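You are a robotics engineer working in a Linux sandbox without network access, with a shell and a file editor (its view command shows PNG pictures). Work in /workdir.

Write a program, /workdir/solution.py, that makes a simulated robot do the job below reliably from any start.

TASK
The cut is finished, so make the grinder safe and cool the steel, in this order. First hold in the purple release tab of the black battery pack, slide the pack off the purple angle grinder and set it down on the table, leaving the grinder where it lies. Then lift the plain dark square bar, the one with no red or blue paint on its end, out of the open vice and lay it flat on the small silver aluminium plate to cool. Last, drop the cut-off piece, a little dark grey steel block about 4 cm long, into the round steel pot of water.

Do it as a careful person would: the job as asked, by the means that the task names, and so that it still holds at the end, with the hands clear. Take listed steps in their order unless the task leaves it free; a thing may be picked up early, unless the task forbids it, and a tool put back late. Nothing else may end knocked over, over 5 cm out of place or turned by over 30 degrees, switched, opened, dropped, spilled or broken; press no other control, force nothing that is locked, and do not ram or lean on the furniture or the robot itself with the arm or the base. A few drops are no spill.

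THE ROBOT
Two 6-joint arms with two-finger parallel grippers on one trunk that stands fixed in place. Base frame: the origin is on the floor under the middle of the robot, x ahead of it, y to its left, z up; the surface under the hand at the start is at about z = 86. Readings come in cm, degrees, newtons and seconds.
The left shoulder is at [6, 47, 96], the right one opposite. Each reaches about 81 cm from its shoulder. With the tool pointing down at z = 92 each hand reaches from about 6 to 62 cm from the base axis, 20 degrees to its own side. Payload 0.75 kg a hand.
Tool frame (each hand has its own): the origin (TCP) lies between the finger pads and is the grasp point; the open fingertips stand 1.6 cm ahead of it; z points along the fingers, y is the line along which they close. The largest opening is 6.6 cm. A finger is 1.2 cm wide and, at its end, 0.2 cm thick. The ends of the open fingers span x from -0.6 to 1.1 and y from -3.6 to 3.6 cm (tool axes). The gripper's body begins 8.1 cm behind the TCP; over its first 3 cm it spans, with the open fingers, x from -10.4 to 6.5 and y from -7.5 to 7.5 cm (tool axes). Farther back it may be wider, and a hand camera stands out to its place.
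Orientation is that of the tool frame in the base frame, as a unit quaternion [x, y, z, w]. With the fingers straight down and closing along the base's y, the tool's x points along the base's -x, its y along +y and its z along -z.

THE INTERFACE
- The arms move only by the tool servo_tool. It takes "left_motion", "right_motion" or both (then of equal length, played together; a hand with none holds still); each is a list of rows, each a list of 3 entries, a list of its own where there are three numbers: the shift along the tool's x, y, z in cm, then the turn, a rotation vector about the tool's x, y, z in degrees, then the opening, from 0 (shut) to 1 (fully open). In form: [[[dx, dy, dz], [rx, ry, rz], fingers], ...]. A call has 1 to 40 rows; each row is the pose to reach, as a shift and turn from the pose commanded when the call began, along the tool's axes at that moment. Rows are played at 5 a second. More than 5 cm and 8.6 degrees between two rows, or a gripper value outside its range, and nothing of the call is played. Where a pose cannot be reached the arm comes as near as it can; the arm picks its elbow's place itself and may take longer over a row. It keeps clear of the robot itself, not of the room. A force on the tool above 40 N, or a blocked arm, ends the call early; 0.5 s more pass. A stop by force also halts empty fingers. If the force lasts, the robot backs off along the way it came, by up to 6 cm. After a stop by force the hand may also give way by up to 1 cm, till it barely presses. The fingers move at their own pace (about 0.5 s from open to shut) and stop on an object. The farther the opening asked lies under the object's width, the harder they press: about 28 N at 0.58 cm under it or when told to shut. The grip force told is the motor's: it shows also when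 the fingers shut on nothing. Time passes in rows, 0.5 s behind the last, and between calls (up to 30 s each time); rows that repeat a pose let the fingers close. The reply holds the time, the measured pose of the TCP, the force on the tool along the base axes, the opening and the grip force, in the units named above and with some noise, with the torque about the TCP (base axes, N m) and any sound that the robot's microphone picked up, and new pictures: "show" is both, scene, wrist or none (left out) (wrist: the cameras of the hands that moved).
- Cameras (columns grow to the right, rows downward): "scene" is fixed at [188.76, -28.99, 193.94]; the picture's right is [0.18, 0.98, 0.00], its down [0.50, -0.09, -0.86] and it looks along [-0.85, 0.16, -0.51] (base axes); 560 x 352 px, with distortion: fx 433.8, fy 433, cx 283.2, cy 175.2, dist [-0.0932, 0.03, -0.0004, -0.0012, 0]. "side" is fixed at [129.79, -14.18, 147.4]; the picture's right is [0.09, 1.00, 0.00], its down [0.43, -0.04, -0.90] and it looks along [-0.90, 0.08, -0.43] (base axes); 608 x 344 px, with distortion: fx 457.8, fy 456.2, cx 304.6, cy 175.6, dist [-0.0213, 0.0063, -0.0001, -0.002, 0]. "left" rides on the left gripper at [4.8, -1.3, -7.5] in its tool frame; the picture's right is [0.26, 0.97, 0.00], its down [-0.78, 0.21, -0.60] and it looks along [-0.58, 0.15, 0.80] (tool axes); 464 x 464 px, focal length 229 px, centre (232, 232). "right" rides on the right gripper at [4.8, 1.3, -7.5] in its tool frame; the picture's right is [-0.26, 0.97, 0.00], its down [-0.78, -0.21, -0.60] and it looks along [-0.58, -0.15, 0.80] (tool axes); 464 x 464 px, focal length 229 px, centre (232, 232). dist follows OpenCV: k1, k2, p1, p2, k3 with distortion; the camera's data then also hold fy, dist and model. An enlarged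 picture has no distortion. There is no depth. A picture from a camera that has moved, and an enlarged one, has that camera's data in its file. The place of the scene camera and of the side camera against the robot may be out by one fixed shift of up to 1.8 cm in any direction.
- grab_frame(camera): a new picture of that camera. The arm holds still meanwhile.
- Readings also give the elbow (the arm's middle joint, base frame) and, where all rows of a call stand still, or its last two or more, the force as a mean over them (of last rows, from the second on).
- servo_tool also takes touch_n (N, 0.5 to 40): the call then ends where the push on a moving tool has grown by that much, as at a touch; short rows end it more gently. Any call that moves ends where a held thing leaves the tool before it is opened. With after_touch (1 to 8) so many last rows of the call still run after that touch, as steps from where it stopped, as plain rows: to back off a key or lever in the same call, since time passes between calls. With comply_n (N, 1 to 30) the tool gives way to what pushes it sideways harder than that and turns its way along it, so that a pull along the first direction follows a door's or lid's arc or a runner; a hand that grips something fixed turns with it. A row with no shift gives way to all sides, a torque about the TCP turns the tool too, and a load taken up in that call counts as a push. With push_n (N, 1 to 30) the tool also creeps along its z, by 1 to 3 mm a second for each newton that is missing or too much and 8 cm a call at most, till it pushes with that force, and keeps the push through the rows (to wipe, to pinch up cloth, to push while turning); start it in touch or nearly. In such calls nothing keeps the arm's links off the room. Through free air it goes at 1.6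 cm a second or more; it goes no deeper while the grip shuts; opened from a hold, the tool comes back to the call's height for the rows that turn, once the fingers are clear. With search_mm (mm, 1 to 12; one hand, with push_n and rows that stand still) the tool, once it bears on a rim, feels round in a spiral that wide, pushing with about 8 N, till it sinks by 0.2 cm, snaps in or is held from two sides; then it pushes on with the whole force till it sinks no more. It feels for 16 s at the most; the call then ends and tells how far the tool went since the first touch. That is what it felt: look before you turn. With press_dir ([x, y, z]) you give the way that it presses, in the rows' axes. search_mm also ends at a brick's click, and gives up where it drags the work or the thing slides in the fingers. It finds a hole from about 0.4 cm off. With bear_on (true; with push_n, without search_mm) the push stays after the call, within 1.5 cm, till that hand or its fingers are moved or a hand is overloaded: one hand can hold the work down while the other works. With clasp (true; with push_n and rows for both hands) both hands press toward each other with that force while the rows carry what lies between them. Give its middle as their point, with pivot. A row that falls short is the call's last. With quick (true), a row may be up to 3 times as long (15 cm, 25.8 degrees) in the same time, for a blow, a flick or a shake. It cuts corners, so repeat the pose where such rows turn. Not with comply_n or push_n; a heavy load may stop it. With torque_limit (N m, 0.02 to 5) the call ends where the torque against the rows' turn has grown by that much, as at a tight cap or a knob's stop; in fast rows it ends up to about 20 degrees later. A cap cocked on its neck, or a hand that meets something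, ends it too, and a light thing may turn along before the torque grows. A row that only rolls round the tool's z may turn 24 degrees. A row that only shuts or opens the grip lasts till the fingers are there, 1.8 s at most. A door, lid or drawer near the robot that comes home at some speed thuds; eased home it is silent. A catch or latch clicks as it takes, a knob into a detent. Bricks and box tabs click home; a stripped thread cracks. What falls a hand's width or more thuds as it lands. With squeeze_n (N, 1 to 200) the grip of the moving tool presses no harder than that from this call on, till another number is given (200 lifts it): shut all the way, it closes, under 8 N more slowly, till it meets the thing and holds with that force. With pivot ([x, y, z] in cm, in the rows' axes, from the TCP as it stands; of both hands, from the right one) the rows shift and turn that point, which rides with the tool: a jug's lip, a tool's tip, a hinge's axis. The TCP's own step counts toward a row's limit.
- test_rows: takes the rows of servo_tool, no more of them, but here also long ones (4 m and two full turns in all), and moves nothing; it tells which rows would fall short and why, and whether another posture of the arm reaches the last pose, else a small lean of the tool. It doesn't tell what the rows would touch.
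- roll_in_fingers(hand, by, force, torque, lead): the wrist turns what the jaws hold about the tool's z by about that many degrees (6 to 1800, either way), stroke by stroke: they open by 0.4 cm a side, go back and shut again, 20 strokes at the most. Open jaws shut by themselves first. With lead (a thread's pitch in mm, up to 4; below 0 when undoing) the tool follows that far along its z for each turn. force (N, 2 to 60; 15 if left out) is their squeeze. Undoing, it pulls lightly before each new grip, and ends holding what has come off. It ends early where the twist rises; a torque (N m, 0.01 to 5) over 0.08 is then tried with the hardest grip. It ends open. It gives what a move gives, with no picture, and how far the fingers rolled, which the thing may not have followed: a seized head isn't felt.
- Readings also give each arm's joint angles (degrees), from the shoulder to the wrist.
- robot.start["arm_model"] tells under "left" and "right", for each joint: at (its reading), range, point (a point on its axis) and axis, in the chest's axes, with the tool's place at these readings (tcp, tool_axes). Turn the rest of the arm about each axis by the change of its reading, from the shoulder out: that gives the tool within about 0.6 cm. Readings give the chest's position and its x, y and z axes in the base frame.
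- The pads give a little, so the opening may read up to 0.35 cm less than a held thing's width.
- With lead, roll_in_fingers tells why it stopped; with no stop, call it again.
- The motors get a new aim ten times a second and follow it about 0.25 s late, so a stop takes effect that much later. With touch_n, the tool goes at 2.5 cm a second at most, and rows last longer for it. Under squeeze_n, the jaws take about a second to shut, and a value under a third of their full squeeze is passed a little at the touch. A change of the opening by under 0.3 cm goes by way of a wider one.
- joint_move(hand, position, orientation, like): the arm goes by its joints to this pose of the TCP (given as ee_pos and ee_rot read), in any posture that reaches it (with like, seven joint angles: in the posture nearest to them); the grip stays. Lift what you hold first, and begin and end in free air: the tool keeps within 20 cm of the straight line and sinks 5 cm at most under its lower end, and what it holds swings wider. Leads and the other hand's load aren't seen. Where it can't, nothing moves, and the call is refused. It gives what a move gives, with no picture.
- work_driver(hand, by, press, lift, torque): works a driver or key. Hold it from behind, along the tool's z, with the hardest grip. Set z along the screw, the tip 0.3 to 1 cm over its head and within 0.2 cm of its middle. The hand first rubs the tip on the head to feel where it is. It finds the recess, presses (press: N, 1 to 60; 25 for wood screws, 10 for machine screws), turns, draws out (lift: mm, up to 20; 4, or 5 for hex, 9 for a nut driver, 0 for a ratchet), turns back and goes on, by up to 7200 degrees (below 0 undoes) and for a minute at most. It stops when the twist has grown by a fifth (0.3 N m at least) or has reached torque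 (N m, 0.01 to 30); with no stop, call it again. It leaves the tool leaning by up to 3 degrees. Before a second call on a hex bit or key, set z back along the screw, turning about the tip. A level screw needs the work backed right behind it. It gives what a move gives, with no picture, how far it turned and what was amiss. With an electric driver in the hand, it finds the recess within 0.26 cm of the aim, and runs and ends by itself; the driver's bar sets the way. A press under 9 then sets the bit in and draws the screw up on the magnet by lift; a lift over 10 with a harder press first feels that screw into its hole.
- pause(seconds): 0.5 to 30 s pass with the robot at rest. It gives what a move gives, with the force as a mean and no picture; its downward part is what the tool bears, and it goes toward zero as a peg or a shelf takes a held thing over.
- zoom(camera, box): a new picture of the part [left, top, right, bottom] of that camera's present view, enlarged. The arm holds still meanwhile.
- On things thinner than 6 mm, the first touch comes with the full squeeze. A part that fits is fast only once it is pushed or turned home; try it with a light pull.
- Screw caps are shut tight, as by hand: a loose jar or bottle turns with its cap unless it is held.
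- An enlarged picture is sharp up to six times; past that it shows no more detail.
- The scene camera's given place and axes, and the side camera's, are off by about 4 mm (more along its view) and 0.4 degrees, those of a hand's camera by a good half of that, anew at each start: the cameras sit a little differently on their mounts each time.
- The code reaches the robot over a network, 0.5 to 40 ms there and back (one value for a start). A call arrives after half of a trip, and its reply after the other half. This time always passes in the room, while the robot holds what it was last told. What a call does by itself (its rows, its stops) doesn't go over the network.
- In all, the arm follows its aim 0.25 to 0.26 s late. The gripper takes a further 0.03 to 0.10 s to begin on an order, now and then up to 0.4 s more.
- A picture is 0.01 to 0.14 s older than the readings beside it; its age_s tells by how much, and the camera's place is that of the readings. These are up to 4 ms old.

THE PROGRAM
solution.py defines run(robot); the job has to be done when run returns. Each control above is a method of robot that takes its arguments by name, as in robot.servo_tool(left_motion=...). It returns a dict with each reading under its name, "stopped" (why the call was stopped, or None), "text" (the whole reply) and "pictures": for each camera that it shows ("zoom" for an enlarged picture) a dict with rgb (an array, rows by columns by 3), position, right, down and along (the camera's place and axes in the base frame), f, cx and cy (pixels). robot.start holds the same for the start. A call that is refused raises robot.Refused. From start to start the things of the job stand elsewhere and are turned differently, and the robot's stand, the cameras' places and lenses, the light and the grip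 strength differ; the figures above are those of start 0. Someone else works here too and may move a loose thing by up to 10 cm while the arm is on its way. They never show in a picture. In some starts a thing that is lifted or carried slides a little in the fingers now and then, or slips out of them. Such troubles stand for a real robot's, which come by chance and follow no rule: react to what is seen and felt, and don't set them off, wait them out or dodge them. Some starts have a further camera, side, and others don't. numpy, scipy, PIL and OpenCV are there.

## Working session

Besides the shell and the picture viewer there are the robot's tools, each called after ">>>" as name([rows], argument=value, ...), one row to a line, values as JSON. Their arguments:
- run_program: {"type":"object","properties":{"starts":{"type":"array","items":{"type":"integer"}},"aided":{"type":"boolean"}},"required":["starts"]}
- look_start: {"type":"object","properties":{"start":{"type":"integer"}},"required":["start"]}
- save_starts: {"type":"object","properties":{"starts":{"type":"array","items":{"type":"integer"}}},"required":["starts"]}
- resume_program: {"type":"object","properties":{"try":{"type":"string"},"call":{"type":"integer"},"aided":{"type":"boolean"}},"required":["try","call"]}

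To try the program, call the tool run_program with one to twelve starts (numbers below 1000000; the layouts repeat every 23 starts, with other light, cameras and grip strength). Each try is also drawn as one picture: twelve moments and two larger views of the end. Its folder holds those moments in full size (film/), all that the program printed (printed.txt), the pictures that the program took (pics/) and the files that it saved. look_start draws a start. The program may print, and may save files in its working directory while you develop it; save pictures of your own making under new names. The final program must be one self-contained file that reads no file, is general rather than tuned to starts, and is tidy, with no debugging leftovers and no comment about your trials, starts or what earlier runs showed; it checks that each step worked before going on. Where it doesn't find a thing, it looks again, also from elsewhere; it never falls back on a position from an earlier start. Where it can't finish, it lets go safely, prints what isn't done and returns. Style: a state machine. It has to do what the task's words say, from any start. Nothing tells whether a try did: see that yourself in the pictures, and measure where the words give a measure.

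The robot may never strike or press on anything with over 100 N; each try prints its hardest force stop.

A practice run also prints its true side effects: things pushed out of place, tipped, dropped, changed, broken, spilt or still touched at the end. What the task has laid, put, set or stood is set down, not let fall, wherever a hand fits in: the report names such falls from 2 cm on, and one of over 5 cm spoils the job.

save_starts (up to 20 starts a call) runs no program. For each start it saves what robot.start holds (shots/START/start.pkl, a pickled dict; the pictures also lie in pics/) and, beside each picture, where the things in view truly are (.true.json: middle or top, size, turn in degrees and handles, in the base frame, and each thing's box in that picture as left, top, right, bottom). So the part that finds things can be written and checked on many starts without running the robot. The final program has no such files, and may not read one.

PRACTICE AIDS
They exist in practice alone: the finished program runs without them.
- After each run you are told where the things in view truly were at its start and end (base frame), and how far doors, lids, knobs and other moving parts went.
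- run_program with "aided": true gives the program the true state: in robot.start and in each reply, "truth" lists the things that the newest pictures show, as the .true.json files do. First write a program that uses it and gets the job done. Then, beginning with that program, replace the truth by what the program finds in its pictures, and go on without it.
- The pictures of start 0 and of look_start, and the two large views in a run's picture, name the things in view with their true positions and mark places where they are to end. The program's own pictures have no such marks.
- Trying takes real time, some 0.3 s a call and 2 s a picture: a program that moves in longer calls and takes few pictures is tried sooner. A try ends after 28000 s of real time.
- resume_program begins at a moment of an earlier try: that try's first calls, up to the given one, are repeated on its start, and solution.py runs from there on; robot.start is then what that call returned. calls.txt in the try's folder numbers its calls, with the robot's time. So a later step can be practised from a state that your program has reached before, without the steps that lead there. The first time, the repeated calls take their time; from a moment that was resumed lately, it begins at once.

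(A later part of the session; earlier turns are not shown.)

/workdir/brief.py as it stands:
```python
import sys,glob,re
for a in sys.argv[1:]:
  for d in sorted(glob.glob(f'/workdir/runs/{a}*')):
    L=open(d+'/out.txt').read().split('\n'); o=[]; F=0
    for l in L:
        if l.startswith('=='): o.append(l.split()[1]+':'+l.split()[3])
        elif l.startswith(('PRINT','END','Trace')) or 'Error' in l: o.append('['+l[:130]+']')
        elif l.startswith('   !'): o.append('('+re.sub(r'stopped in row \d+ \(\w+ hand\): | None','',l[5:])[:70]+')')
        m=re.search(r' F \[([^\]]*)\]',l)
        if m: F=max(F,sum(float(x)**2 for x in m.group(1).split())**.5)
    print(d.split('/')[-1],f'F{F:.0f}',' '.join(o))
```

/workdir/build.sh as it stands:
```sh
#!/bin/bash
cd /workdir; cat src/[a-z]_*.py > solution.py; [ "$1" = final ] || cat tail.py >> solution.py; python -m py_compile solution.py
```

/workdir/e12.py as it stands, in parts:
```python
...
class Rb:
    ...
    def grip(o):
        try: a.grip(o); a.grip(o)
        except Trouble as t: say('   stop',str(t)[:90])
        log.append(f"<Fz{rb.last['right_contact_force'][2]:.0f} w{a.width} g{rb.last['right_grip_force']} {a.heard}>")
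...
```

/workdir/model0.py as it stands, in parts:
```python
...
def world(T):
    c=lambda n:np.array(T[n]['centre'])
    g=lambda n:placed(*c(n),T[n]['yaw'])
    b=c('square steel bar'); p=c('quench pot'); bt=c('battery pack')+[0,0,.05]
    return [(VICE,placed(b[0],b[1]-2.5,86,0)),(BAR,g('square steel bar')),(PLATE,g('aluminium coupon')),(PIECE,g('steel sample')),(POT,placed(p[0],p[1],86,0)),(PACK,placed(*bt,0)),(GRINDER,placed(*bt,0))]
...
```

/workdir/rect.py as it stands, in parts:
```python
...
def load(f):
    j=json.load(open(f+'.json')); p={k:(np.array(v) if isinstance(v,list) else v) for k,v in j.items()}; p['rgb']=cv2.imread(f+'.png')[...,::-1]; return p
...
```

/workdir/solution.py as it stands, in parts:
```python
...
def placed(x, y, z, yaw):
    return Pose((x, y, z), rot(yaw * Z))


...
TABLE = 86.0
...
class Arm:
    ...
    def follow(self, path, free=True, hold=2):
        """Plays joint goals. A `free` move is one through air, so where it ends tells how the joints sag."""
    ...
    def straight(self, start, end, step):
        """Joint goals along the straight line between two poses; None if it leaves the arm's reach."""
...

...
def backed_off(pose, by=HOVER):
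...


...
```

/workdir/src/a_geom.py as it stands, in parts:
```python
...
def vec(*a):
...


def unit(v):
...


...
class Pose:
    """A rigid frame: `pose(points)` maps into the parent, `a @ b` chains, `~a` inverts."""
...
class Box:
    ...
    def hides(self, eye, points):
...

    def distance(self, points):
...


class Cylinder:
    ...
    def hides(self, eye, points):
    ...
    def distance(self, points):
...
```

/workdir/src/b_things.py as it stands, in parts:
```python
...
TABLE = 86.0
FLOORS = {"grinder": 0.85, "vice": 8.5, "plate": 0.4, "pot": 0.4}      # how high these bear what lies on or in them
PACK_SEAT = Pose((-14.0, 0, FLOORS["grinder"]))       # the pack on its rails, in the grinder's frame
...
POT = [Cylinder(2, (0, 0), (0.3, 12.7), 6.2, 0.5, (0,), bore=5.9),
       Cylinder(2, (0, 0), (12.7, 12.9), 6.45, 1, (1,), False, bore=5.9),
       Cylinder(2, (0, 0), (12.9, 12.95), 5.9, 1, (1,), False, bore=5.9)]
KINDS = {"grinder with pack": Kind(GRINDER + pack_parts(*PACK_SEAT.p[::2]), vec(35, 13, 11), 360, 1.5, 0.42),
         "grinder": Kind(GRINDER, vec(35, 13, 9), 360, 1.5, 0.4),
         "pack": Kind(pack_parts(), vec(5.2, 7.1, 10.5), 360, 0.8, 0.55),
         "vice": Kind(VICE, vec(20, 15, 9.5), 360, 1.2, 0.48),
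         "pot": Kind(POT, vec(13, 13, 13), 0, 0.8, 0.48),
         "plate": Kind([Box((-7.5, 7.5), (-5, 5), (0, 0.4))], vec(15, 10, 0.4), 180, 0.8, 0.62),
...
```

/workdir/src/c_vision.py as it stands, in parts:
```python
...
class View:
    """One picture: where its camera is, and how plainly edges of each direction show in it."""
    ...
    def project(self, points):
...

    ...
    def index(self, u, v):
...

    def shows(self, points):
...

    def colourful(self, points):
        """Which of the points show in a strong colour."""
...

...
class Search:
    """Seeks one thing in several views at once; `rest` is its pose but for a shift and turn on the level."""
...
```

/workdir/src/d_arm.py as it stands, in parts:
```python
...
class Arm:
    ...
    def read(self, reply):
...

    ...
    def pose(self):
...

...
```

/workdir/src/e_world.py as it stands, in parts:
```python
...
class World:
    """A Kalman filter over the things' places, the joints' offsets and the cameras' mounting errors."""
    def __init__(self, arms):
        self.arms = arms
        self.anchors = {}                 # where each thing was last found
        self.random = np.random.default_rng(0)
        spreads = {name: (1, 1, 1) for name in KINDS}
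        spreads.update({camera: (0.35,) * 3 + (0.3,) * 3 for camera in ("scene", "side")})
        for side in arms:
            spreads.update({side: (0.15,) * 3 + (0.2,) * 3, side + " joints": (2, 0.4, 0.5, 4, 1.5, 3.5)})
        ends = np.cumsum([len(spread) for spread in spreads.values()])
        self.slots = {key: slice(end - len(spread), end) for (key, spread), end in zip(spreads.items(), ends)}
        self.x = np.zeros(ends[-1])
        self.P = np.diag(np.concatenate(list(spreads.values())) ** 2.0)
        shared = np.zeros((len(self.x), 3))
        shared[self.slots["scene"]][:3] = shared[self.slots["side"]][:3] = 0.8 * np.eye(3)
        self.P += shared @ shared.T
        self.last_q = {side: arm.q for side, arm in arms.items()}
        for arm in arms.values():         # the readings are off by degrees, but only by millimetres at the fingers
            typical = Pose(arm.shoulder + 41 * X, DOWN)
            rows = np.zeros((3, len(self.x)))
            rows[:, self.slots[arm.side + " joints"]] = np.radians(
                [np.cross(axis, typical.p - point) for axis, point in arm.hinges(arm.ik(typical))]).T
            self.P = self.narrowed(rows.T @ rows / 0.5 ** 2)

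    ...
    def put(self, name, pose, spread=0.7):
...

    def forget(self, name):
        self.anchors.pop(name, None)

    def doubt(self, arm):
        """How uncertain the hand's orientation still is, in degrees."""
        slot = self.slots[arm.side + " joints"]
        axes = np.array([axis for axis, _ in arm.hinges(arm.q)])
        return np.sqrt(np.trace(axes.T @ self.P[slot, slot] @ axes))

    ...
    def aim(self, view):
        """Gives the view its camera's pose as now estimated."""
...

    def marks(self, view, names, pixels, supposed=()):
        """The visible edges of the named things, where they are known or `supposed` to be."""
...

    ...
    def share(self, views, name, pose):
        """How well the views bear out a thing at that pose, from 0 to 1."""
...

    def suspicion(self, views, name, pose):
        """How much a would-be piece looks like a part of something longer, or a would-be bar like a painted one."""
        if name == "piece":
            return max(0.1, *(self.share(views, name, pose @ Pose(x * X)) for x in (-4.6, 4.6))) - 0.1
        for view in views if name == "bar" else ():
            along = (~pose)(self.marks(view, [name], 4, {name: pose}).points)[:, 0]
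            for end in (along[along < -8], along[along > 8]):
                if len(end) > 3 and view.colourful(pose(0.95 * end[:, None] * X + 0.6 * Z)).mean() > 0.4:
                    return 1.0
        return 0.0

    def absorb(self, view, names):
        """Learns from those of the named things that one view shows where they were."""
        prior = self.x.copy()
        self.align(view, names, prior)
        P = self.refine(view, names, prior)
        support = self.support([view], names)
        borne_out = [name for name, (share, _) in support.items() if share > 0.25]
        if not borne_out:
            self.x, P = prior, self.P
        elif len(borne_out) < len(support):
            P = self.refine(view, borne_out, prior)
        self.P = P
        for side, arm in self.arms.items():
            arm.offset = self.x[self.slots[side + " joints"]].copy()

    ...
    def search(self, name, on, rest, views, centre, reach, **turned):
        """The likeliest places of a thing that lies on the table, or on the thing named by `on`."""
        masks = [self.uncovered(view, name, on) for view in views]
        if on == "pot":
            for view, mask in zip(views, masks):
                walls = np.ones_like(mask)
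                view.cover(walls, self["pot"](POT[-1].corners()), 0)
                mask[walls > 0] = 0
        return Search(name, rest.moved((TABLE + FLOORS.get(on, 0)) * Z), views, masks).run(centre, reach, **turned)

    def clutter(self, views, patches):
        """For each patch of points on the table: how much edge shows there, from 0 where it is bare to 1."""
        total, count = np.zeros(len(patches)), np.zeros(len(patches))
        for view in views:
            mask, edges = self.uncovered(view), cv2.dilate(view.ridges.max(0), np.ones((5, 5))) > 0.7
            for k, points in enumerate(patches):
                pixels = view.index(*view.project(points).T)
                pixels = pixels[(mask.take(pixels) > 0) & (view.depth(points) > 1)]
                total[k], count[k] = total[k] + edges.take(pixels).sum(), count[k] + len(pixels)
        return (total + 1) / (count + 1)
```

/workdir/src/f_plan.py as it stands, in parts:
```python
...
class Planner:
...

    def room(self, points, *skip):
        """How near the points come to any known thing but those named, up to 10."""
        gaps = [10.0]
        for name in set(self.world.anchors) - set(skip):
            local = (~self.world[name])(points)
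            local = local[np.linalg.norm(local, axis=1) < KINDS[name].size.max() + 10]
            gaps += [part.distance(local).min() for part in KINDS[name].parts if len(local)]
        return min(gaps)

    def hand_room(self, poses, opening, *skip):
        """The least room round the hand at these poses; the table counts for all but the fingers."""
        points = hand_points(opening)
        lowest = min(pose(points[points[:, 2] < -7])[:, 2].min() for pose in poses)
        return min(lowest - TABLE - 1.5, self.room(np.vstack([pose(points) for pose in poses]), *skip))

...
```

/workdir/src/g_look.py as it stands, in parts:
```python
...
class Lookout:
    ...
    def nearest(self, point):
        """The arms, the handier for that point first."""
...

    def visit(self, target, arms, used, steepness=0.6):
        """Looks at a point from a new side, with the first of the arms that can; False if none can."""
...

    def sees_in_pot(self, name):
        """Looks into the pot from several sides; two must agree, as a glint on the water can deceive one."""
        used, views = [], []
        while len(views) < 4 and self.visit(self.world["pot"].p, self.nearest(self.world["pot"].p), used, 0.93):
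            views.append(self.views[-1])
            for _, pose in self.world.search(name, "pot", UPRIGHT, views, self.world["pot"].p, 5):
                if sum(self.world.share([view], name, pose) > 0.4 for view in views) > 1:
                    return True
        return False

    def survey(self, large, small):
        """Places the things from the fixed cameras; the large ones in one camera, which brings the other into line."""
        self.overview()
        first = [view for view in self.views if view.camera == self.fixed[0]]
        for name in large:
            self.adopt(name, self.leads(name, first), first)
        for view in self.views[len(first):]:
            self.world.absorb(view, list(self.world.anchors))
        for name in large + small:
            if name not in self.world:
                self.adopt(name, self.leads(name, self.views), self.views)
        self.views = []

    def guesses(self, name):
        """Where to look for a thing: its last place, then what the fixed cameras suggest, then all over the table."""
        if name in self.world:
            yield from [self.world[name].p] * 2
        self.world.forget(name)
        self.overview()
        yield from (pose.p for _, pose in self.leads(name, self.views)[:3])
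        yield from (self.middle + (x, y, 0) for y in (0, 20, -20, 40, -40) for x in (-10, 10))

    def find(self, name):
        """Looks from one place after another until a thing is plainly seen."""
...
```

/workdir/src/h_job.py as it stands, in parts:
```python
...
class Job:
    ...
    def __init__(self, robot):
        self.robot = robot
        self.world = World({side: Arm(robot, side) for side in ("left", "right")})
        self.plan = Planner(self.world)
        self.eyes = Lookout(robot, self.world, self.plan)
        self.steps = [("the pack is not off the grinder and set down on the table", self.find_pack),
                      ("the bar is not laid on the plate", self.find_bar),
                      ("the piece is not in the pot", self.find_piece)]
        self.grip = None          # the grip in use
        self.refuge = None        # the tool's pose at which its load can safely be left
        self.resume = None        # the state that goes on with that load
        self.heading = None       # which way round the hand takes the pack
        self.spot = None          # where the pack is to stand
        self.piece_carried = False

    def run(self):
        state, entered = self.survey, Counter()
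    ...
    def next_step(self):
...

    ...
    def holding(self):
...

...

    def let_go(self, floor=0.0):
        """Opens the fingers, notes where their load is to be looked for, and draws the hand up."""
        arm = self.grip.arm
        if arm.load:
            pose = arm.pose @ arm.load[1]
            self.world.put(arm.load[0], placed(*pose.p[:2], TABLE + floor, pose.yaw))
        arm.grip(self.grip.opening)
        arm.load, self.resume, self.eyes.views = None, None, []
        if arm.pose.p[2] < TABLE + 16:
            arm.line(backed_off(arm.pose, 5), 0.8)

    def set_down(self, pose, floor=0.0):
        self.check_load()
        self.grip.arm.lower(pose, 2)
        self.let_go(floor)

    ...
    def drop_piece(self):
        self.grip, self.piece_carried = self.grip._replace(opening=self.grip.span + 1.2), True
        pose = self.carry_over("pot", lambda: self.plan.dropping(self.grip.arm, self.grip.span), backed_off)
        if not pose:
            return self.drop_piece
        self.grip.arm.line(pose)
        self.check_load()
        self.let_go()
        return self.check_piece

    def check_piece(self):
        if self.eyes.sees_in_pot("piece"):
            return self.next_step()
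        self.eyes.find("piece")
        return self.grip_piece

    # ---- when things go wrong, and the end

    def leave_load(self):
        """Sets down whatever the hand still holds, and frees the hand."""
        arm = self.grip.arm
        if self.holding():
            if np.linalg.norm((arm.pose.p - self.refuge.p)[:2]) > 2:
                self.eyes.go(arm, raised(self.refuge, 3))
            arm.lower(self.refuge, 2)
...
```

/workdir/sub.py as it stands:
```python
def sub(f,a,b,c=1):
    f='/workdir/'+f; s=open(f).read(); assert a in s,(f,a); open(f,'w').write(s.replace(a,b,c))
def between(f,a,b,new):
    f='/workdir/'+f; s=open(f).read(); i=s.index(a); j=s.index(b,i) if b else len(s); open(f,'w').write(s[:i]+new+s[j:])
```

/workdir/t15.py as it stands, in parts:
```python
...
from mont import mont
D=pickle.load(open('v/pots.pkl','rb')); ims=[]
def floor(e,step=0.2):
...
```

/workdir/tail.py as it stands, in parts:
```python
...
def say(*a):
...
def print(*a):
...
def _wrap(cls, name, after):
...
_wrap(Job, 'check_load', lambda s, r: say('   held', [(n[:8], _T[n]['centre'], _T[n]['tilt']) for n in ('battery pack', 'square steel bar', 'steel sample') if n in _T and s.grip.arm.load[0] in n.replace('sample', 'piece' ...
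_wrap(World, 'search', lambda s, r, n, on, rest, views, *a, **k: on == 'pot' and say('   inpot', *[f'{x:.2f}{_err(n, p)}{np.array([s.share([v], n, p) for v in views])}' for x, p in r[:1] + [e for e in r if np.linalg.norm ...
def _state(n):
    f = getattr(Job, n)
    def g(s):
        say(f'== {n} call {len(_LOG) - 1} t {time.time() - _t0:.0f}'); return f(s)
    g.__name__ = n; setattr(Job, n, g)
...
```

View /workdir/v/m.png

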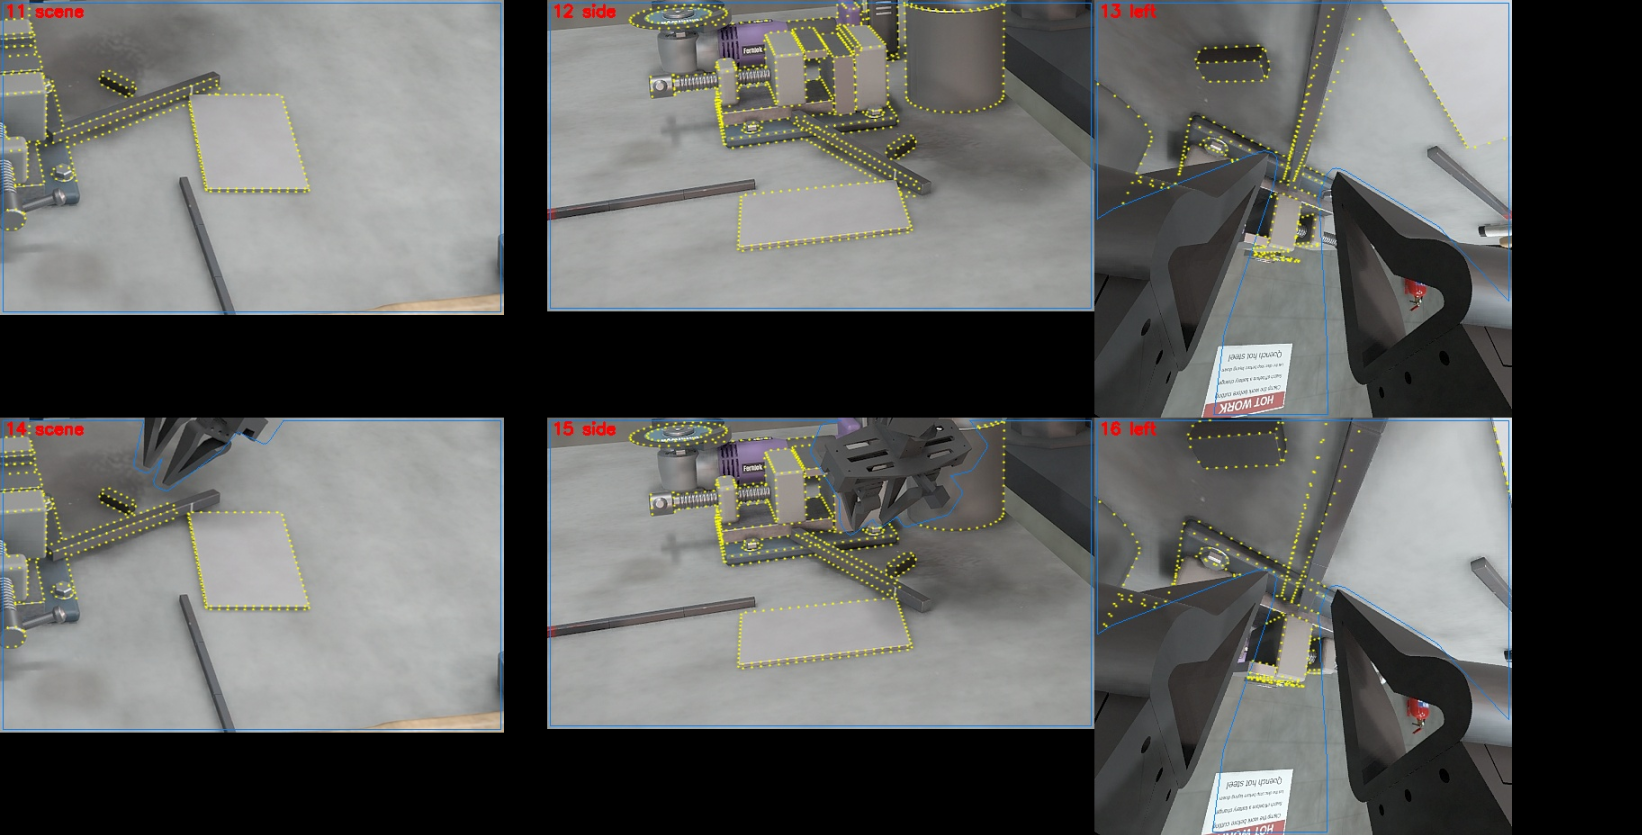

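```bash
cd /workdir && python - <<'EOF'
from sub import *
# room moves to World
between('src/f_plan.py','    def room(self, points','    def hand_room','')
s=open('src/f_plan.py').read().replace('self.room(','self.world.room('); open('src/f_plan.py','w').write(s)
sub('src/e_world.py','    def doubt(self, arm):','''    def room(self, points, *skip):
        """How near the points come to any known thing but those named, up to 10."""
        gaps = [10.0]
        for name in set(self.anchors) - set(skip):
            local = (~self[name])(points)
            local = local[np.linalg.norm(local, axis=1) < KINDS[name].size.max() + 10]
            gaps += [part.distance(local).min() for part in KINDS[name].parts if len(local)]
        return min(gaps)

    def doubt(self, arm):''')
between('src/e_world.py','    def suspicion(','    def absorb(','''    def suspicion(self, views, name, pose):
        """What speaks against a would-be bar or piece: it is inside something, part of something longer, or painted."""
        if name not in ("bar", "piece"):
            return 0.0
        length, _, height = KINDS[name].size
        if self.room(pose(np.linspace(-0.5, 0.5, 20)[:, None] * length * X + height / 2 * Z), name) < -0.3:
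            return 0.4
        if name == "piece":
            return max(0.1, *(self.share(views, name, pose @ Pose(x * X)) for x in (-4.6, 4.6))) - 0.1
        for view in views:
            along = (~pose)(self.marks(view, [name], 4, {name: pose}).points)[:, 0]
            for end in (along[along < -8], along[along > 8]):
                if len(end) > 3 and view.colourful(pose(0.95 * end[:, None] * X + height / 2 * Z)).mean() > 0.4:
                    return 1.0
        return 0.0

''')
between('src/e_world.py','        if on == "pot":','        return Search(name','')
sub('src/e_world.py','    def clutter(self','''    def pot_floor(self, view):
        """A map of the pot's floor: how much darker each place shows in the view than what lies round it."""
        pot, line = self["pot"], np.arange(-6.5, 6.6, 0.2)
        floor = vec(*product(line, line, [1.2]))
        self.aim(view)
        seen = view.shows(pot(floor)) & ~POT[0].hides((~pot)(view.pose.p), floor) & (np.hypot(*floor.T[:2]) < POT[0].bore)
        seen = cv2.erode(seen.astype("u1").reshape(len(line), -1), np.ones((3, 3)))
        tone = view.tones[..., 0].take(view.index(*view.project(pot(floor)).T)).reshape(seen.shape)
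        dark = cv2.morphologyEx(tone * seen, cv2.MORPH_BLACKHAT, cv2.getStructuringElement(cv2.MORPH_ELLIPSE, (13, 13)))
        return cv2.erode(dark * seen, np.ones((3, 3)))

    def clutter(self''')
between('src/g_look.py','    def sees_in_pot(','    def survey(','''    def sees_in_pot(self):
        """Whether something lies in the pot; two looks must agree, as a glint on the water can deceive one."""
        used, maps = [], []
        while len(maps) < 3 and self.visit(self.world["pot"].p, self.nearest(self.world["pot"].p), used, 0.97):
            maps.append(self.world.pot_floor(self.views[-1]))
            if (np.array(maps) > 0.08).sum(0).max() > 1:
                return True
        return False

''')
sub('src/b_things.py',', "plate": 0.4, "pot": 0.4}      # how high these bear what lies on or in them',', "plate": 0.4}       # how high these bear what lies on them')
sub('src/h_job.py','''        self.piece_carried = False
''','''        self.piece_carried = False
        self.released = None      # where the piece was let go
''')
between('src/h_job.py','''        self.let_go()
        return self.check_piece''','    # ---- when things go wrong','''        self.released = self.grip.arm.pose.p
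        self.let_go()
        return self.check_piece

    def check_piece(self):
        if self.eyes.sees_in_pot():
            return self.next_step()
        if self.released is not None and np.linalg.norm((self.released - self.world["pot"].p)[:2]) < 3:
            print("The piece was let go inside the pot, but does not show under the water")
            return self.next_step()
        self.eyes.find("piece")
        return self.grip_piece

''')
between('tail.py',"_wrap(World, 'search'","def _state","_wrap(World, 'pot_floor', lambda s, r, v: say('   pot floor', float(r.max())))\n")
EOF
cat > t18.py <<'EOF'
from off import *
D=pickle.load(open('v/pots.pkl','rb'))
from collections import defaultdict
G=defaultdict(list)
for d,c,inside,off,rgb,op,(p,R),f,cen,pot in D:
    if -unit(pot-p)[2]<0.97: continue
    v=View('scene',dict(rgb=rgb,f=f,cx=cen[0]+.5,cy=cen[1]+.5,right=R[:,0],down=R[:,1],along=R[:,2],position=p)); v.open=op
    W=World({}); W.put('pot',Pose(pot)); G[inside,d[5:]].append(W.pot_floor(v))
for k,m in sorted(G.items()): print(*k,np.array([a.max() for a in m]),(np.array(m)>.08).sum(0).max(),end=' | ')
EOF
python t18.py
```

```text
False 030_start35 [0.19 0.17] 2 | False 031_start46 [0.05] 0 | False 031_start48 [0.45 0.09] 1 | False 031_start62 [0.25 0.33] 1 | False 031_start66 [0.19 0.21] 1 | False 031_start67 [0.01 0.04] 0 | False 032_start0 [0.01] 0 | False 032_start16 [0.27 0.38] 1 | False 035_start22 [0.47 0.34] 1 | False 035_start8 [0.27 0.06] 1 | False 035_start9 [0.25 0.05] 1 | True 030_start35 [0.6] 1 | True 031_start48 [0.5] 1 | True 031_start49 [0.37] 1 | True 031_start57 [0.55] 1 | True 031_start62 [0.57] 1 | True 031_start65 [0.05] 0 | True 031_start66 [0.36] 1 | True 031_start67 [0.26] 1 | True 032_start0 [0.35 0.3 ] 2 | True 032_start11 [0.36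 0.43] 2 | True 032_start12 [0.51 0.46] 2 | True 032_start16 [0.61 0.55] 2 | True 032_start3 [0.3  0.34] 2 | True 035_start10 [0.45 0.36 0.39] 3 | True 035_start13 [0.31 0.16] 2 | True 035_start15 [0.49 0.53] 2 | True 035_start17 [0.36] 1 | True 035_start18 [0.26 0.24 0.24 0.24 0.23 0.27] 6 | True 035_start22 [0.39 0.35] 2 | True 035_start6 [0.44 0.41] 2 | True 035_start7 [0.32 0.26] 2 | True 035_start8 [0.3  0.35] 2 | True 035_start9 [0.38 0.35] 2 | 
```

```bash
cd /workdir && cat hook1.py && sed -i 's/ATTEMPTS *= *3/ATTEMPTS = 5/' hook1.py && ./build.sh && cat hook1.py >> solution.py && python -m py_compile solution.py
```

```text
# dev: skip the pack, let the bar go at some moment of its carry
def _survey(s, f=Job.survey):
    f(s); del s.steps[0]; s.dropped = False; s.stage = (2, 1, 2, 2)[int(s.robot.start["pictures"]["scene"]["rgb"].sum()) % 4]
    say('STAGE', s.stage); return s.find_bar
_survey.__name__ = 'survey'; Job.survey = _survey
def _drop(s):
    s.dropped = True; arm = s.grip.arm; say('DROP at', arm.pose.p); arm.grip(2.2); arm.grip(0); raise Trouble('dev drop')
def _lay(s, f=Job.lay_bar):
    if not s.dropped:
        arm = s.grip.arm
        if s.stage == 0: arm.line(backed_off(arm.pose, -4))
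        if s.stage >= 2:
            _, pose = s.plan.laying(s.grip); way = s.plan.route(arm, arm.ik(raised(pose)))
            a, b = (way[0], way[1]) if len(way) > 1 else (arm.q, way[0])
            arm.swing([a, a + (b - a) * (0.2, 0.5)[s.stage - 2]])
        _drop(s)
    return f(s)
_lay.__name__ = 'lay_bar'; Job.lay_bar = _lay
Job.ATTEMPTS = 3
def _done(s): return s.finish
_done.__name__ = 'find_piece'; Job.find_piece = _done
```

>>> run_program(starts=[19,10,5,17], aided=true)

```text
start 19: the program ran to its end; ended at 221 s after 75 calls; force stops 0; side effects: none; picture: runs/036_start19/film.png
truly, at the start (base frame, cm): angle grinder middle [57.4, -29.7, 90.8], turned 0.0 degrees; square steel bar middle [52.6, -2.5, 95.1], turned 90.0 degrees; aluminium coupon middle [59.6, 20.8, 86.2], turned 173.0 degrees; steel sample middle [49.1, 9.5, 86.6], turned -138.0 degrees; quench pot middle [38.0, -5.0, 92.5], turned 90.0 degrees; battery release tab middle [40.5, -25.5, 96.2], turned to -0.0 degrees (shut 0.0, open 14.0); battery pack middle [43.3, -25.5, 92.1], turned 0.0 degrees; ear defenders middle [45.0, 65.0, 90.1], turned 90.0 degrees; vice jaw middle [59.0, -5.0, 92.5], slid to 3.0 (shut 0.0, open 3.2)
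truly, at the end (base frame, cm): angle grinder middle [57.4, -29.7, 90.8], turned 0.0 degrees; square steel bar middle [59.8, 20.6, 87.0], turned 158.0 degrees; aluminium coupon middle [59.7, 20.8, 86.2], turned 173.0 degrees; steel sample middle [49.1, 9.5, 86.6], turned -138.0 degrees; quench pot middle [38.0, -5.0, 92.5], turned 90.0 degrees; battery release tab middle [40.5, -25.5, 96.2], turned to -0.0 degrees (shut 0.0, open 14.0); battery pack middle [43.3, -25.5, 92.1], turned 0.0 degrees; ear defenders middle [45.0, 65.0, 90.1], turned 90.0 degrees
truly, parts that move: battery release tab turns from 0 (shut) to 14 (open) degrees: -0 at the start, -0 to -0 on the way, -0 at the end; vice jaw slides from 0 (shut) to 32 (open) mm: 30 at the start, 30 to 30 on the way, 30 at the end; vice screw handle turns from 0 (shut) to 2880 (open) degrees: 2700 at the start, 2700 to 2700 on the way, 2700 at the end; cut-off disc turns from 0 (shut) to 360 (open) degrees: 0 at the start, 0 to 0 on the way, 0 at the end
lay_bar: dev drop
grip_bar: the bar is no longer there
Not done: the piece is not in the pot

start 10: the program ran to its end; ended at 161 s after 45 calls; force stops 0; side effects: square bar was dropped, not set down; square bar doesn't lie flat; square steel bar was let fall 11 cm into its place; picture: runs/036_start10/film.png
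truly, at the start (base frame, cm): angle grinder middle [52.4, -34.7, 90.8], turned 0.0 degrees; square steel bar middle [47.6, -7.5, 95.1], turned 90.0 degrees; aluminium coupon middle [51.2, 21.6, 86.2], turned 50.0 degrees; steel sample middle [33.5, 15.0, 86.6], turned 58.0 degrees; quench pot middle [33.0, -10.0, 92.5], turned 90.0 degrees; battery release tab middle [35.5, -30.5, 96.2], turned to -0.0 degrees (shut 0.0, open 14.0); battery pack middle [38.3, -30.5, 92.1], turned 0.0 degrees; ear defenders middle [40.0, 60.0, 90.1], turned 90.0 degrees; vice jaw middle [54.0, -10.0, 92.5], slid to 3.0 (shut 0.0, open 3.2); cut-off disc middle [65.4, -30.5, 94.3], turned to 0.0 degrees (shut 0.0, open 360.0)
truly, at the end (base frame, cm): angle grinder middle [52.4, -34.7, 90.8], turned 0.0 degrees; square steel bar middle [50.7, 3.4, 91.2], turned 79.0 degrees; aluminium coupon middle [51.2, 21.6, 86.2], turned 50.0 degrees; steel sample middle [33.5, 15.0, 86.6], turned 58.0 degrees; quench pot middle [33.0, -10.0, 92.5], turned 90.0 degrees; battery release tab middle [35.5, -30.5, 96.2], turned to -0.0 degrees (shut 0.0, open 14.0); battery pack middle [38.3, -30.5, 92.1], turned 0.0 degrees; ear defenders middle [40.0, 60.0, 90.1], turned 90.0 degrees
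truly, parts that move: battery release tab turns from 0 (shut) to 14 (open) degrees: -0 at the start, -0 to -0 on the way, -0 at the end; vice jaw slides from 0 (shut) to 32 (open) mm: 30 at the start, 30 to 30 on the way, 30 at the end; cut-off disc turns from 0 (shut) to 360 (open) degrees: 0 at the start, 0 to 0 on the way, 0 at the end; vice screw handle turns from 0 (shut) to 2880 (open) degrees: 2700 at the start, 2700 to 2700 on the way, 2700 at the end
lay_bar: dev drop
grip_bar: the bar is no longer there
recover: a pose is out of reach
recover: a pose is out of reach
recover: a pose is out of reach
recover: a pose is out of reach
give_up: a pose is out of reach
give_up: a pose is out of reach
give_up: a pose is out of reach
give_up: a pose is out of reach
give_up: a pose is out of reach
Not done: the bar is not laid on the plate
Not done: the piece is not in the pot

start 5: the program ran to its end; ended at 184 s after 67 calls; force stops 0; side effects: none; picture: runs/036_start5/film.png
truly, at the start (base frame, cm): angle grinder middle [52.4, -24.7, 90.8], turned 0.0 degrees; square steel bar middle [47.6, 2.5, 95.1], turned 90.0 degrees; aluminium coupon middle [42.0, 30.0, 86.2], turned -53.0 degrees; steel sample middle [30.9, 12.7, 86.6], turned 156.0 degrees; quench pot middle [33.0, 0.0, 92.5], turned 90.0 degrees; battery release tab middle [35.5, -20.5, 96.2], turned to -0.0 degrees (shut 0.0, open 14.0); battery pack middle [38.3, -20.5, 92.1], turned 0.0 degrees; vice jaw middle [54.0, 0.0, 92.5], slid to 3.0 (shut 0.0, open 3.2); grinder switch middle [54.6, -23.9, 89.6], slid to 0.0 (shut 0.0, open 1.2)
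truly, at the end (base frame, cm): angle grinder middle [52.4, -24.7, 90.8], turned 0.0 degrees; square steel bar middle [41.9, 30.8, 87.0], turned 132.0 degrees; aluminium coupon middle [41.5, 31.0, 86.2], turned -49.0 degrees; steel sample middle [30.9, 12.7, 86.6], turned 156.0 degrees; quench pot middle [33.0, 0.0, 92.5], turned 90.0 degrees; battery pack middle [38.3, -20.5, 92.1], turned 0.0 degrees; ear defenders middle [40.0, 70.0, 90.1], turned 90.0 degrees; grinder switch middle [54.6, -23.9, 89.6], slid to 0.0 (shut 0.0, open 1.2)
truly, parts that move: battery release tab turns from 0 (shut) to 14 (open) degrees: -0 at the start, -0 to -0 on the way, -0 at the end; vice jaw slides from 0 (shut) to 32 (open) mm: 30 at the start, 30 to 30 on the way, 30 at the end; grinder switch slides from 0 (shut) to 12 (open) mm: 0 at the start, 0 to 0 on the way, 0 at the end; vice screw handle turns from 0 (shut) to 2880 (open) degrees: 2700 at the start, 2700 to 2700 on the way, 2700 at the end; cut-off disc turns from 0 (shut) to 360 (open) degrees: 0 at the start, 0 to 0 on the way, 0 at the end
lay_bar: dev drop
Not done: the piece is not in the pot

start 17: the program ran to its end; ended at 349 s after 89 calls; force stops 0; side effects: none; picture: runs/036_start17/film.png
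truly, at the start (base frame, cm): angle grinder middle [52.4, -34.7, 90.8], turned 0.0 degrees; square steel bar middle [47.6, -7.5, 95.1], turned 90.0 degrees; aluminium coupon middle [43.4, 26.2, 86.2], turned -173.0 degrees; steel sample middle [35.3, 11.2, 86.6], turned 116.0 degrees; quench pot middle [33.0, -10.0, 92.5], turned 90.0 degrees; battery release tab middle [35.5, -30.5, 96.2], turned to -0.0 degrees (shut 0.0, open 14.0); battery pack middle [38.3, -30.5, 92.1], turned 0.0 degrees; ear defenders middle [40.0, 60.0, 90.1], turned 90.0 degrees; vice jaw middle [54.0, -10.0, 92.5], slid to 3.0 (shut 0.0, open 3.2); cut-off disc middle [65.4, -30.5, 94.3], turned to 0.0 degrees (shut 0.0, open 360.0)
truly, at the end (base frame, cm): angle grinder middle [52.4, -34.7, 90.8], turned 0.0 degrees; square steel bar middle [43.0, 26.2, 87.0], turned 6.0 degrees; aluminium coupon middle [43.4, 26.2, 86.2], turned -173.0 degrees; steel sample middle [35.3, 11.2, 86.6], turned 116.0 degrees; quench pot middle [33.0, -10.0, 92.5], turned 90.0 degrees; battery release tab middle [35.5, -30.5, 96.2], turned to -0.0 degrees (shut 0.0, open 14.0); battery pack middle [38.3, -30.5, 92.1], turned 0.0 degrees; ear defenders middle [40.0, 60.0, 90.1], turned 90.0 degrees
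truly, parts that move: battery release tab turns from 0 (shut) to 14 (open) degrees: -0 at the start, -0 to -0 on the way, -0 at the end; vice jaw slides from 0 (shut) to 32 (open) mm: 30 at the start, 30 to 30 on the way, 30 at the end; cut-off disc turns from 0 (shut) to 360 (open) degrees: 0 at the start, 0 to 0 on the way, 0 at the end; vice screw handle turns from 0 (shut) to 2880 (open) degrees: 2700 at the start, 2700 to 2700 on the way, 2700 at the end
lay_bar: dev drop
Not done: the piece is not in the pot
```

```bash
cd /workdir && python brief.py 036; sed -n '/DROP/,$p' runs/036_start10/out.txt | cut -c1-200 | head -40; echo; sed -n '/DROP/,/== lay_bar/p' runs/036_start19/out.txt | grep -v '  view' | cut -c1-200 | head -50
```

```text
036_start10 F34 survey:0 find_bar:4 grip_bar:6 [PRINT lay_bar: dev drop] recover:27 find_bar:28 grip_bar:32 [PRINT grip_bar: the bar is no longer there] recover:34 [PRINT recover: a pose is out of reach] recover:35 [PRINT recover: a pose is out of reach] recover:36 [PRINT recover: a pose is out of reach] recover:37 [PRINT recover: a pose is out of reach] give_up:38 [PRINT give_up: a pose is out of reach] give_up:39 [PRINT give_up: a pose is out of reach] give_up:40 [PRINT give_up: a pose is out of reach] give_up:41 [PRINT give_up: a pose is out of reach] give_up:42 [PRINT give_up: a pose is out of reach] finish:43 [PRINT Not done: the bar is not laid on the plate] [PRINT Not done: the piece is not in the pot] [END t 330]
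036_start17 F31 survey:0 find_bar:4 grip_bar:6 [PRINT lay_bar: dev drop] recover:27 find_bar:29 grip_bar:56 lay_bar:66 check_bar:85 finish:87 [PRINT Not done: the piece is not in the pot] [END t 851]
036_start19 F35 survey:0 find_bar:4 grip_bar:6 (26 thud) [PRINT lay_bar: dev drop] recover:27 find_bar:28 grip_bar:36 [PRINT grip_bar: the bar is no longer there] recover:40 find_bar:42 grip_bar:44 lay_bar:55 check_bar:71 finish:73 [PRINT Not done: the piece is not in the pot] [END t 518]
036_start5 F18 survey:0 find_bar:4 grip_bar:6 [PRINT lay_bar: dev drop] recover:24 find_bar:25 grip_bar:33 lay_bar:42 check_bar:63 finish:65 [PRINT Not done: the piece is not in the pot] [END t 459]
DROP at [ 49.96   5.73 104.73]
      grip 2.20 2.15
      grip 0 0.00
PRINT lay_bar: dev drop
== recover call 27 t 247
      grip 3.40 3.39
   let go
== find_bar call 28 t 249
   view 11 call 30 scene vice 0.82/19 plate 0.93/79 piece 0.86/18 bar 0.33/57
   view 12 call 30 side vice 0.57/63 pot 0.76/8 plate 0.94/84 piece 0.88/16 bar 0.23/61
   firm plate True 0.94 0.00 [-0.14 -0.19  0.08]
   firm bar False 0.28 0.40 [ 0.84 -2.98  3.61]
   firm bar False 0.24 0.40 [ 0.81 -2.7   0.88]
   leads bar 0.75[ -6.45   0.15 -30.42] 0.60[-11.76  -6.21 -28.68] 0.48[-12.87  -8.28 -24.77]
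   sees bar True 0.76 [ -5.54   1.27 -30.76]
   view 13 call 32 scene vice 0.85/279 pot 0.81/7 plate 0.97/54 piece 0.83/18 bar 0.84/78
   view 14 call 32 side grind 0.82/42 vice 0.77/269 pot 0.64/8 plate 0.98/63 piece 0.86/19 bar 0.67/66
   firm bar True 0.76 0.00 [ -5.54   1.27 -30.76]
== grip_bar call 32 t 267
   grip ('left', array([-3.5 ,  0.  ,  1.84]), array([-0.67, -0.  , -0.74]), array([ 0.74,  0.  , -0.67]), np.float64(3.4000000000000004))
   go left [45.94  5.55 93.04] z [-0.45 -0.5  -0.74] q [ 32.  55.  34.  41.  97. -97.] err [ 0.14 -0.03  0.77]
   view 15 call 34 left vice 0.57/80 pot 0.95/9 bar -0.00/53 [ 0.16 -0.21  0.07  1.25 -0.63  0.15] 0.45
   firm bar False -0.00 0.00 [ -5.52   1.28 -30.78]
   leads bar 0.26[-19.26  -3.26  30.02] 0.24[-1.59 -8.05  1.81] 0.22[-17.28   1.05  66.45]
   sees bar False -0.00 [ -5.52   1.28 -30.78]
PRINT grip_bar: the bar is no longer there
== recover call 34 t 297
      grip 3.40 3.39
PRINT recover: a pose is out of reach
== recover call 35 t 303
      grip 3.40 3.39
PRINT recover: a pose is out of reach
== recover call 36 t 305
      grip 3.40 3.39
PRINT recover: a pose is out of reach
== recover call 37 t 307
      grip 3.40 3.39
PRINT recover: a pose is out of reach
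== give_up call 38 t 310
      grip 3.40 3.39

DROP at [ 53.56  14.28 105.7 ]
   ! 26 None thud
      grip 2.20 2.20
      grip 0 0.00
PRINT lay_bar: dev drop
== recover call 27 t 230
      grip 3.40 3.39
   let go
== find_bar call 28 t 232
   firm plate True 0.90 0.00 [-0.2   0.33  0.23]
   firm bar False 0.74 0.40 [-0.11 -1.93 -4.41]
   firm bar False 0.71 0.40 [-0.13 -1.9  -4.43]
   go left [ 49.44  18.78 103.85] z [ 0.17 -0.3  -0.94] q [ 28.  20.  69.  15.  74. -35.] err [ 0.03 -0.04  0.51]
   firm bar False 0.57 0.40 [-0.11 -1.82 -4.48]
   leads bar 0.73[0.02 0.44 0.41] 0.57[-1.67  2.84 -4.75] 0.53[-1.78  2.17 -5.13]
   sees bar True 0.80 [0.12 0.26 0.48]
== grip_bar call 36 t 371
   grip ('left', array([0. , 0. , 1.9]), array([ 0.57,  0.  , -0.82]), array([-0.82,  0.  , -0.57]), np.float64(3.4000000000000004))
   go left [52.6  16.16 94.22] z [ 0.31 -0.57 -0.77] q [ 24.  23.  90.  41.  39. -61.] err [-0.07 -0.06  0.31]
   firm bar True 0.72 0.00 [0.12 0.24 0.38]
   sees bar True 0.72 [0.12 0.24 0.38]
   firm bar True 0.72 0.00 [0.12 0.24 0.38]
      line 39 [53.82 13.88 91.15] err [-0.05 -0.19  0.17] [-0.4  -0.36 -0.04] F [-14.3   7.9   2.7] w 3.39
   firm bar False 0.59 0.00 [0.11 0.23 0.35]
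   leads bar 0.31[ 2.22 -3.32  0.67] 0.31[11.06  3.   57.07] 0.30[ 4.53 -7.75 -0.06]
   sees bar False 0.59 [0.11 0.23 0.35]
PRINT grip_bar: the bar is no longer there
== recover call 40 t 411
      grip 3.40 3.39
      line 42 [52.33 16.49 95.12] err [-0.11 -0.13 -0.24] [ 0.48 -0.05 -0.17] F [16.7 -9.  -4.5] w 3.39
   let go
== find_bar call 42 t 421
   firm plate True 0.95 0.00 [-0.11  0.41  0.23]
   firm bar True 0.82 0.00 [0.12 0.24 0.4 ]
   firm bar True 0.82 0.00 [0.12 0.24 0.4 ]
== grip_bar call 44 t 427
   grip ('left', array([0. , 0. , 1.9]), array([ 0.57,  0.  , -0.82]), array([-0.82,  0.  , -0.57]), np.float64(3.4000000000000004))
   go left [52.6  16.14 94.22] z [ 0.31 -0.57 -0.77] q [ 24.  23.  89.  41.  40. -61.] err [ 0.22 -0.09  0.32]
   firm bar True 0.78 0.00 [0.11 0.22 0.35]
   sees bar True 0.78 [0.11 0.22 0.35]
   firm bar True 0.78 0.00 [0.11 0.22 0.35]
      line 47 [53.81 13.87 91.15] err [0.36 0.04 0.38] [-0.44 -0.3   0.36] F [-13.8   7.9   2.9] w 3.39
   firm bar True 0.69 0.00 [0.1  0.22 0.32]
   sees bar True 0.69 [0.1  0.22 0.32]
   firm bar True 0.69 0.00 [0.1  0.22 0.32]
      line 49 [53.81 13.86 91.15] err [ 0.15 -0.02  0.19] [ 0.02 -0.48 -0.28] F [2.7 1.2 4.2] w 3.39
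      line 50 [53.81 13.86 91.15] err [-0.06 -0.1  -0.01] [ 0.07 -0.06 -0.08] F [ 3.  -0.2  4.5] w 3.39
      line 51 [54.72 12.17 88.86] err [-0.16 -0.16  0.17] [-0.42  0.08  0.23] F [-13.8   7.8   2.1] w 3.39
      line 52 [54.72 12.17 88.86] err [-0.01 -0.1  -0.01] [ 0.06 -0.15 -0.28] F [-15.8   7.2   1.5] w 3.39
      grip 0 1.17
```

```bash
cd /workdir && python - <<'EOF'
from sub import *
sub('src/e_world.py','''        self.anchors = {}                 # where each thing was last found
''','''        self.anchors = {}                 # the poses of the things that are known, as they were found
        self.traces = {}                  # the last places of those that are no longer known
''')
sub('src/e_world.py','''        self.anchors.pop(name, None)
''','''        if name in self:
            self.traces[name] = self[name].p
            del self.anchors[name]

    def last_place(self, name):
        return self[name].p if name in self else self.traces.get(name)
''')
sub('src/g_look.py','''        if name in self.world:
            yield from [self.world[name].p] * 2
''','''        place = self.world.last_place(name)
        if place is not None:
            yield from (place, place)
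''')
between('src/h_job.py','    def let_go(','    def set_down(','''    def let_go(self, floor=0.0):
        """Opens the fingers, notes where their load is to be looked for, and draws the hand up."""
        arm = self.grip.arm
        if arm.load:
            name, pose = arm.load[0], arm.pose @ arm.load[1]
            self.world.put(name, placed(*pose.p[:2], TABLE + floor, pose.yaw))
            if not self.holding():
                self.world.forget(name)
        arm.grip(self.grip.opening)
        arm.load, self.resume, self.eyes.views = None, None, []
        way = arm.straight(arm.pose, backed_off(arm.pose, 5), 0.8)
        if way and arm.pose.p[2] < TABLE + 16:
            arm.follow(way)

''')
EOF
./build.sh && cat hook1.py >> solution.py && python -m py_compile solution.py
```

```text
(no output)
```

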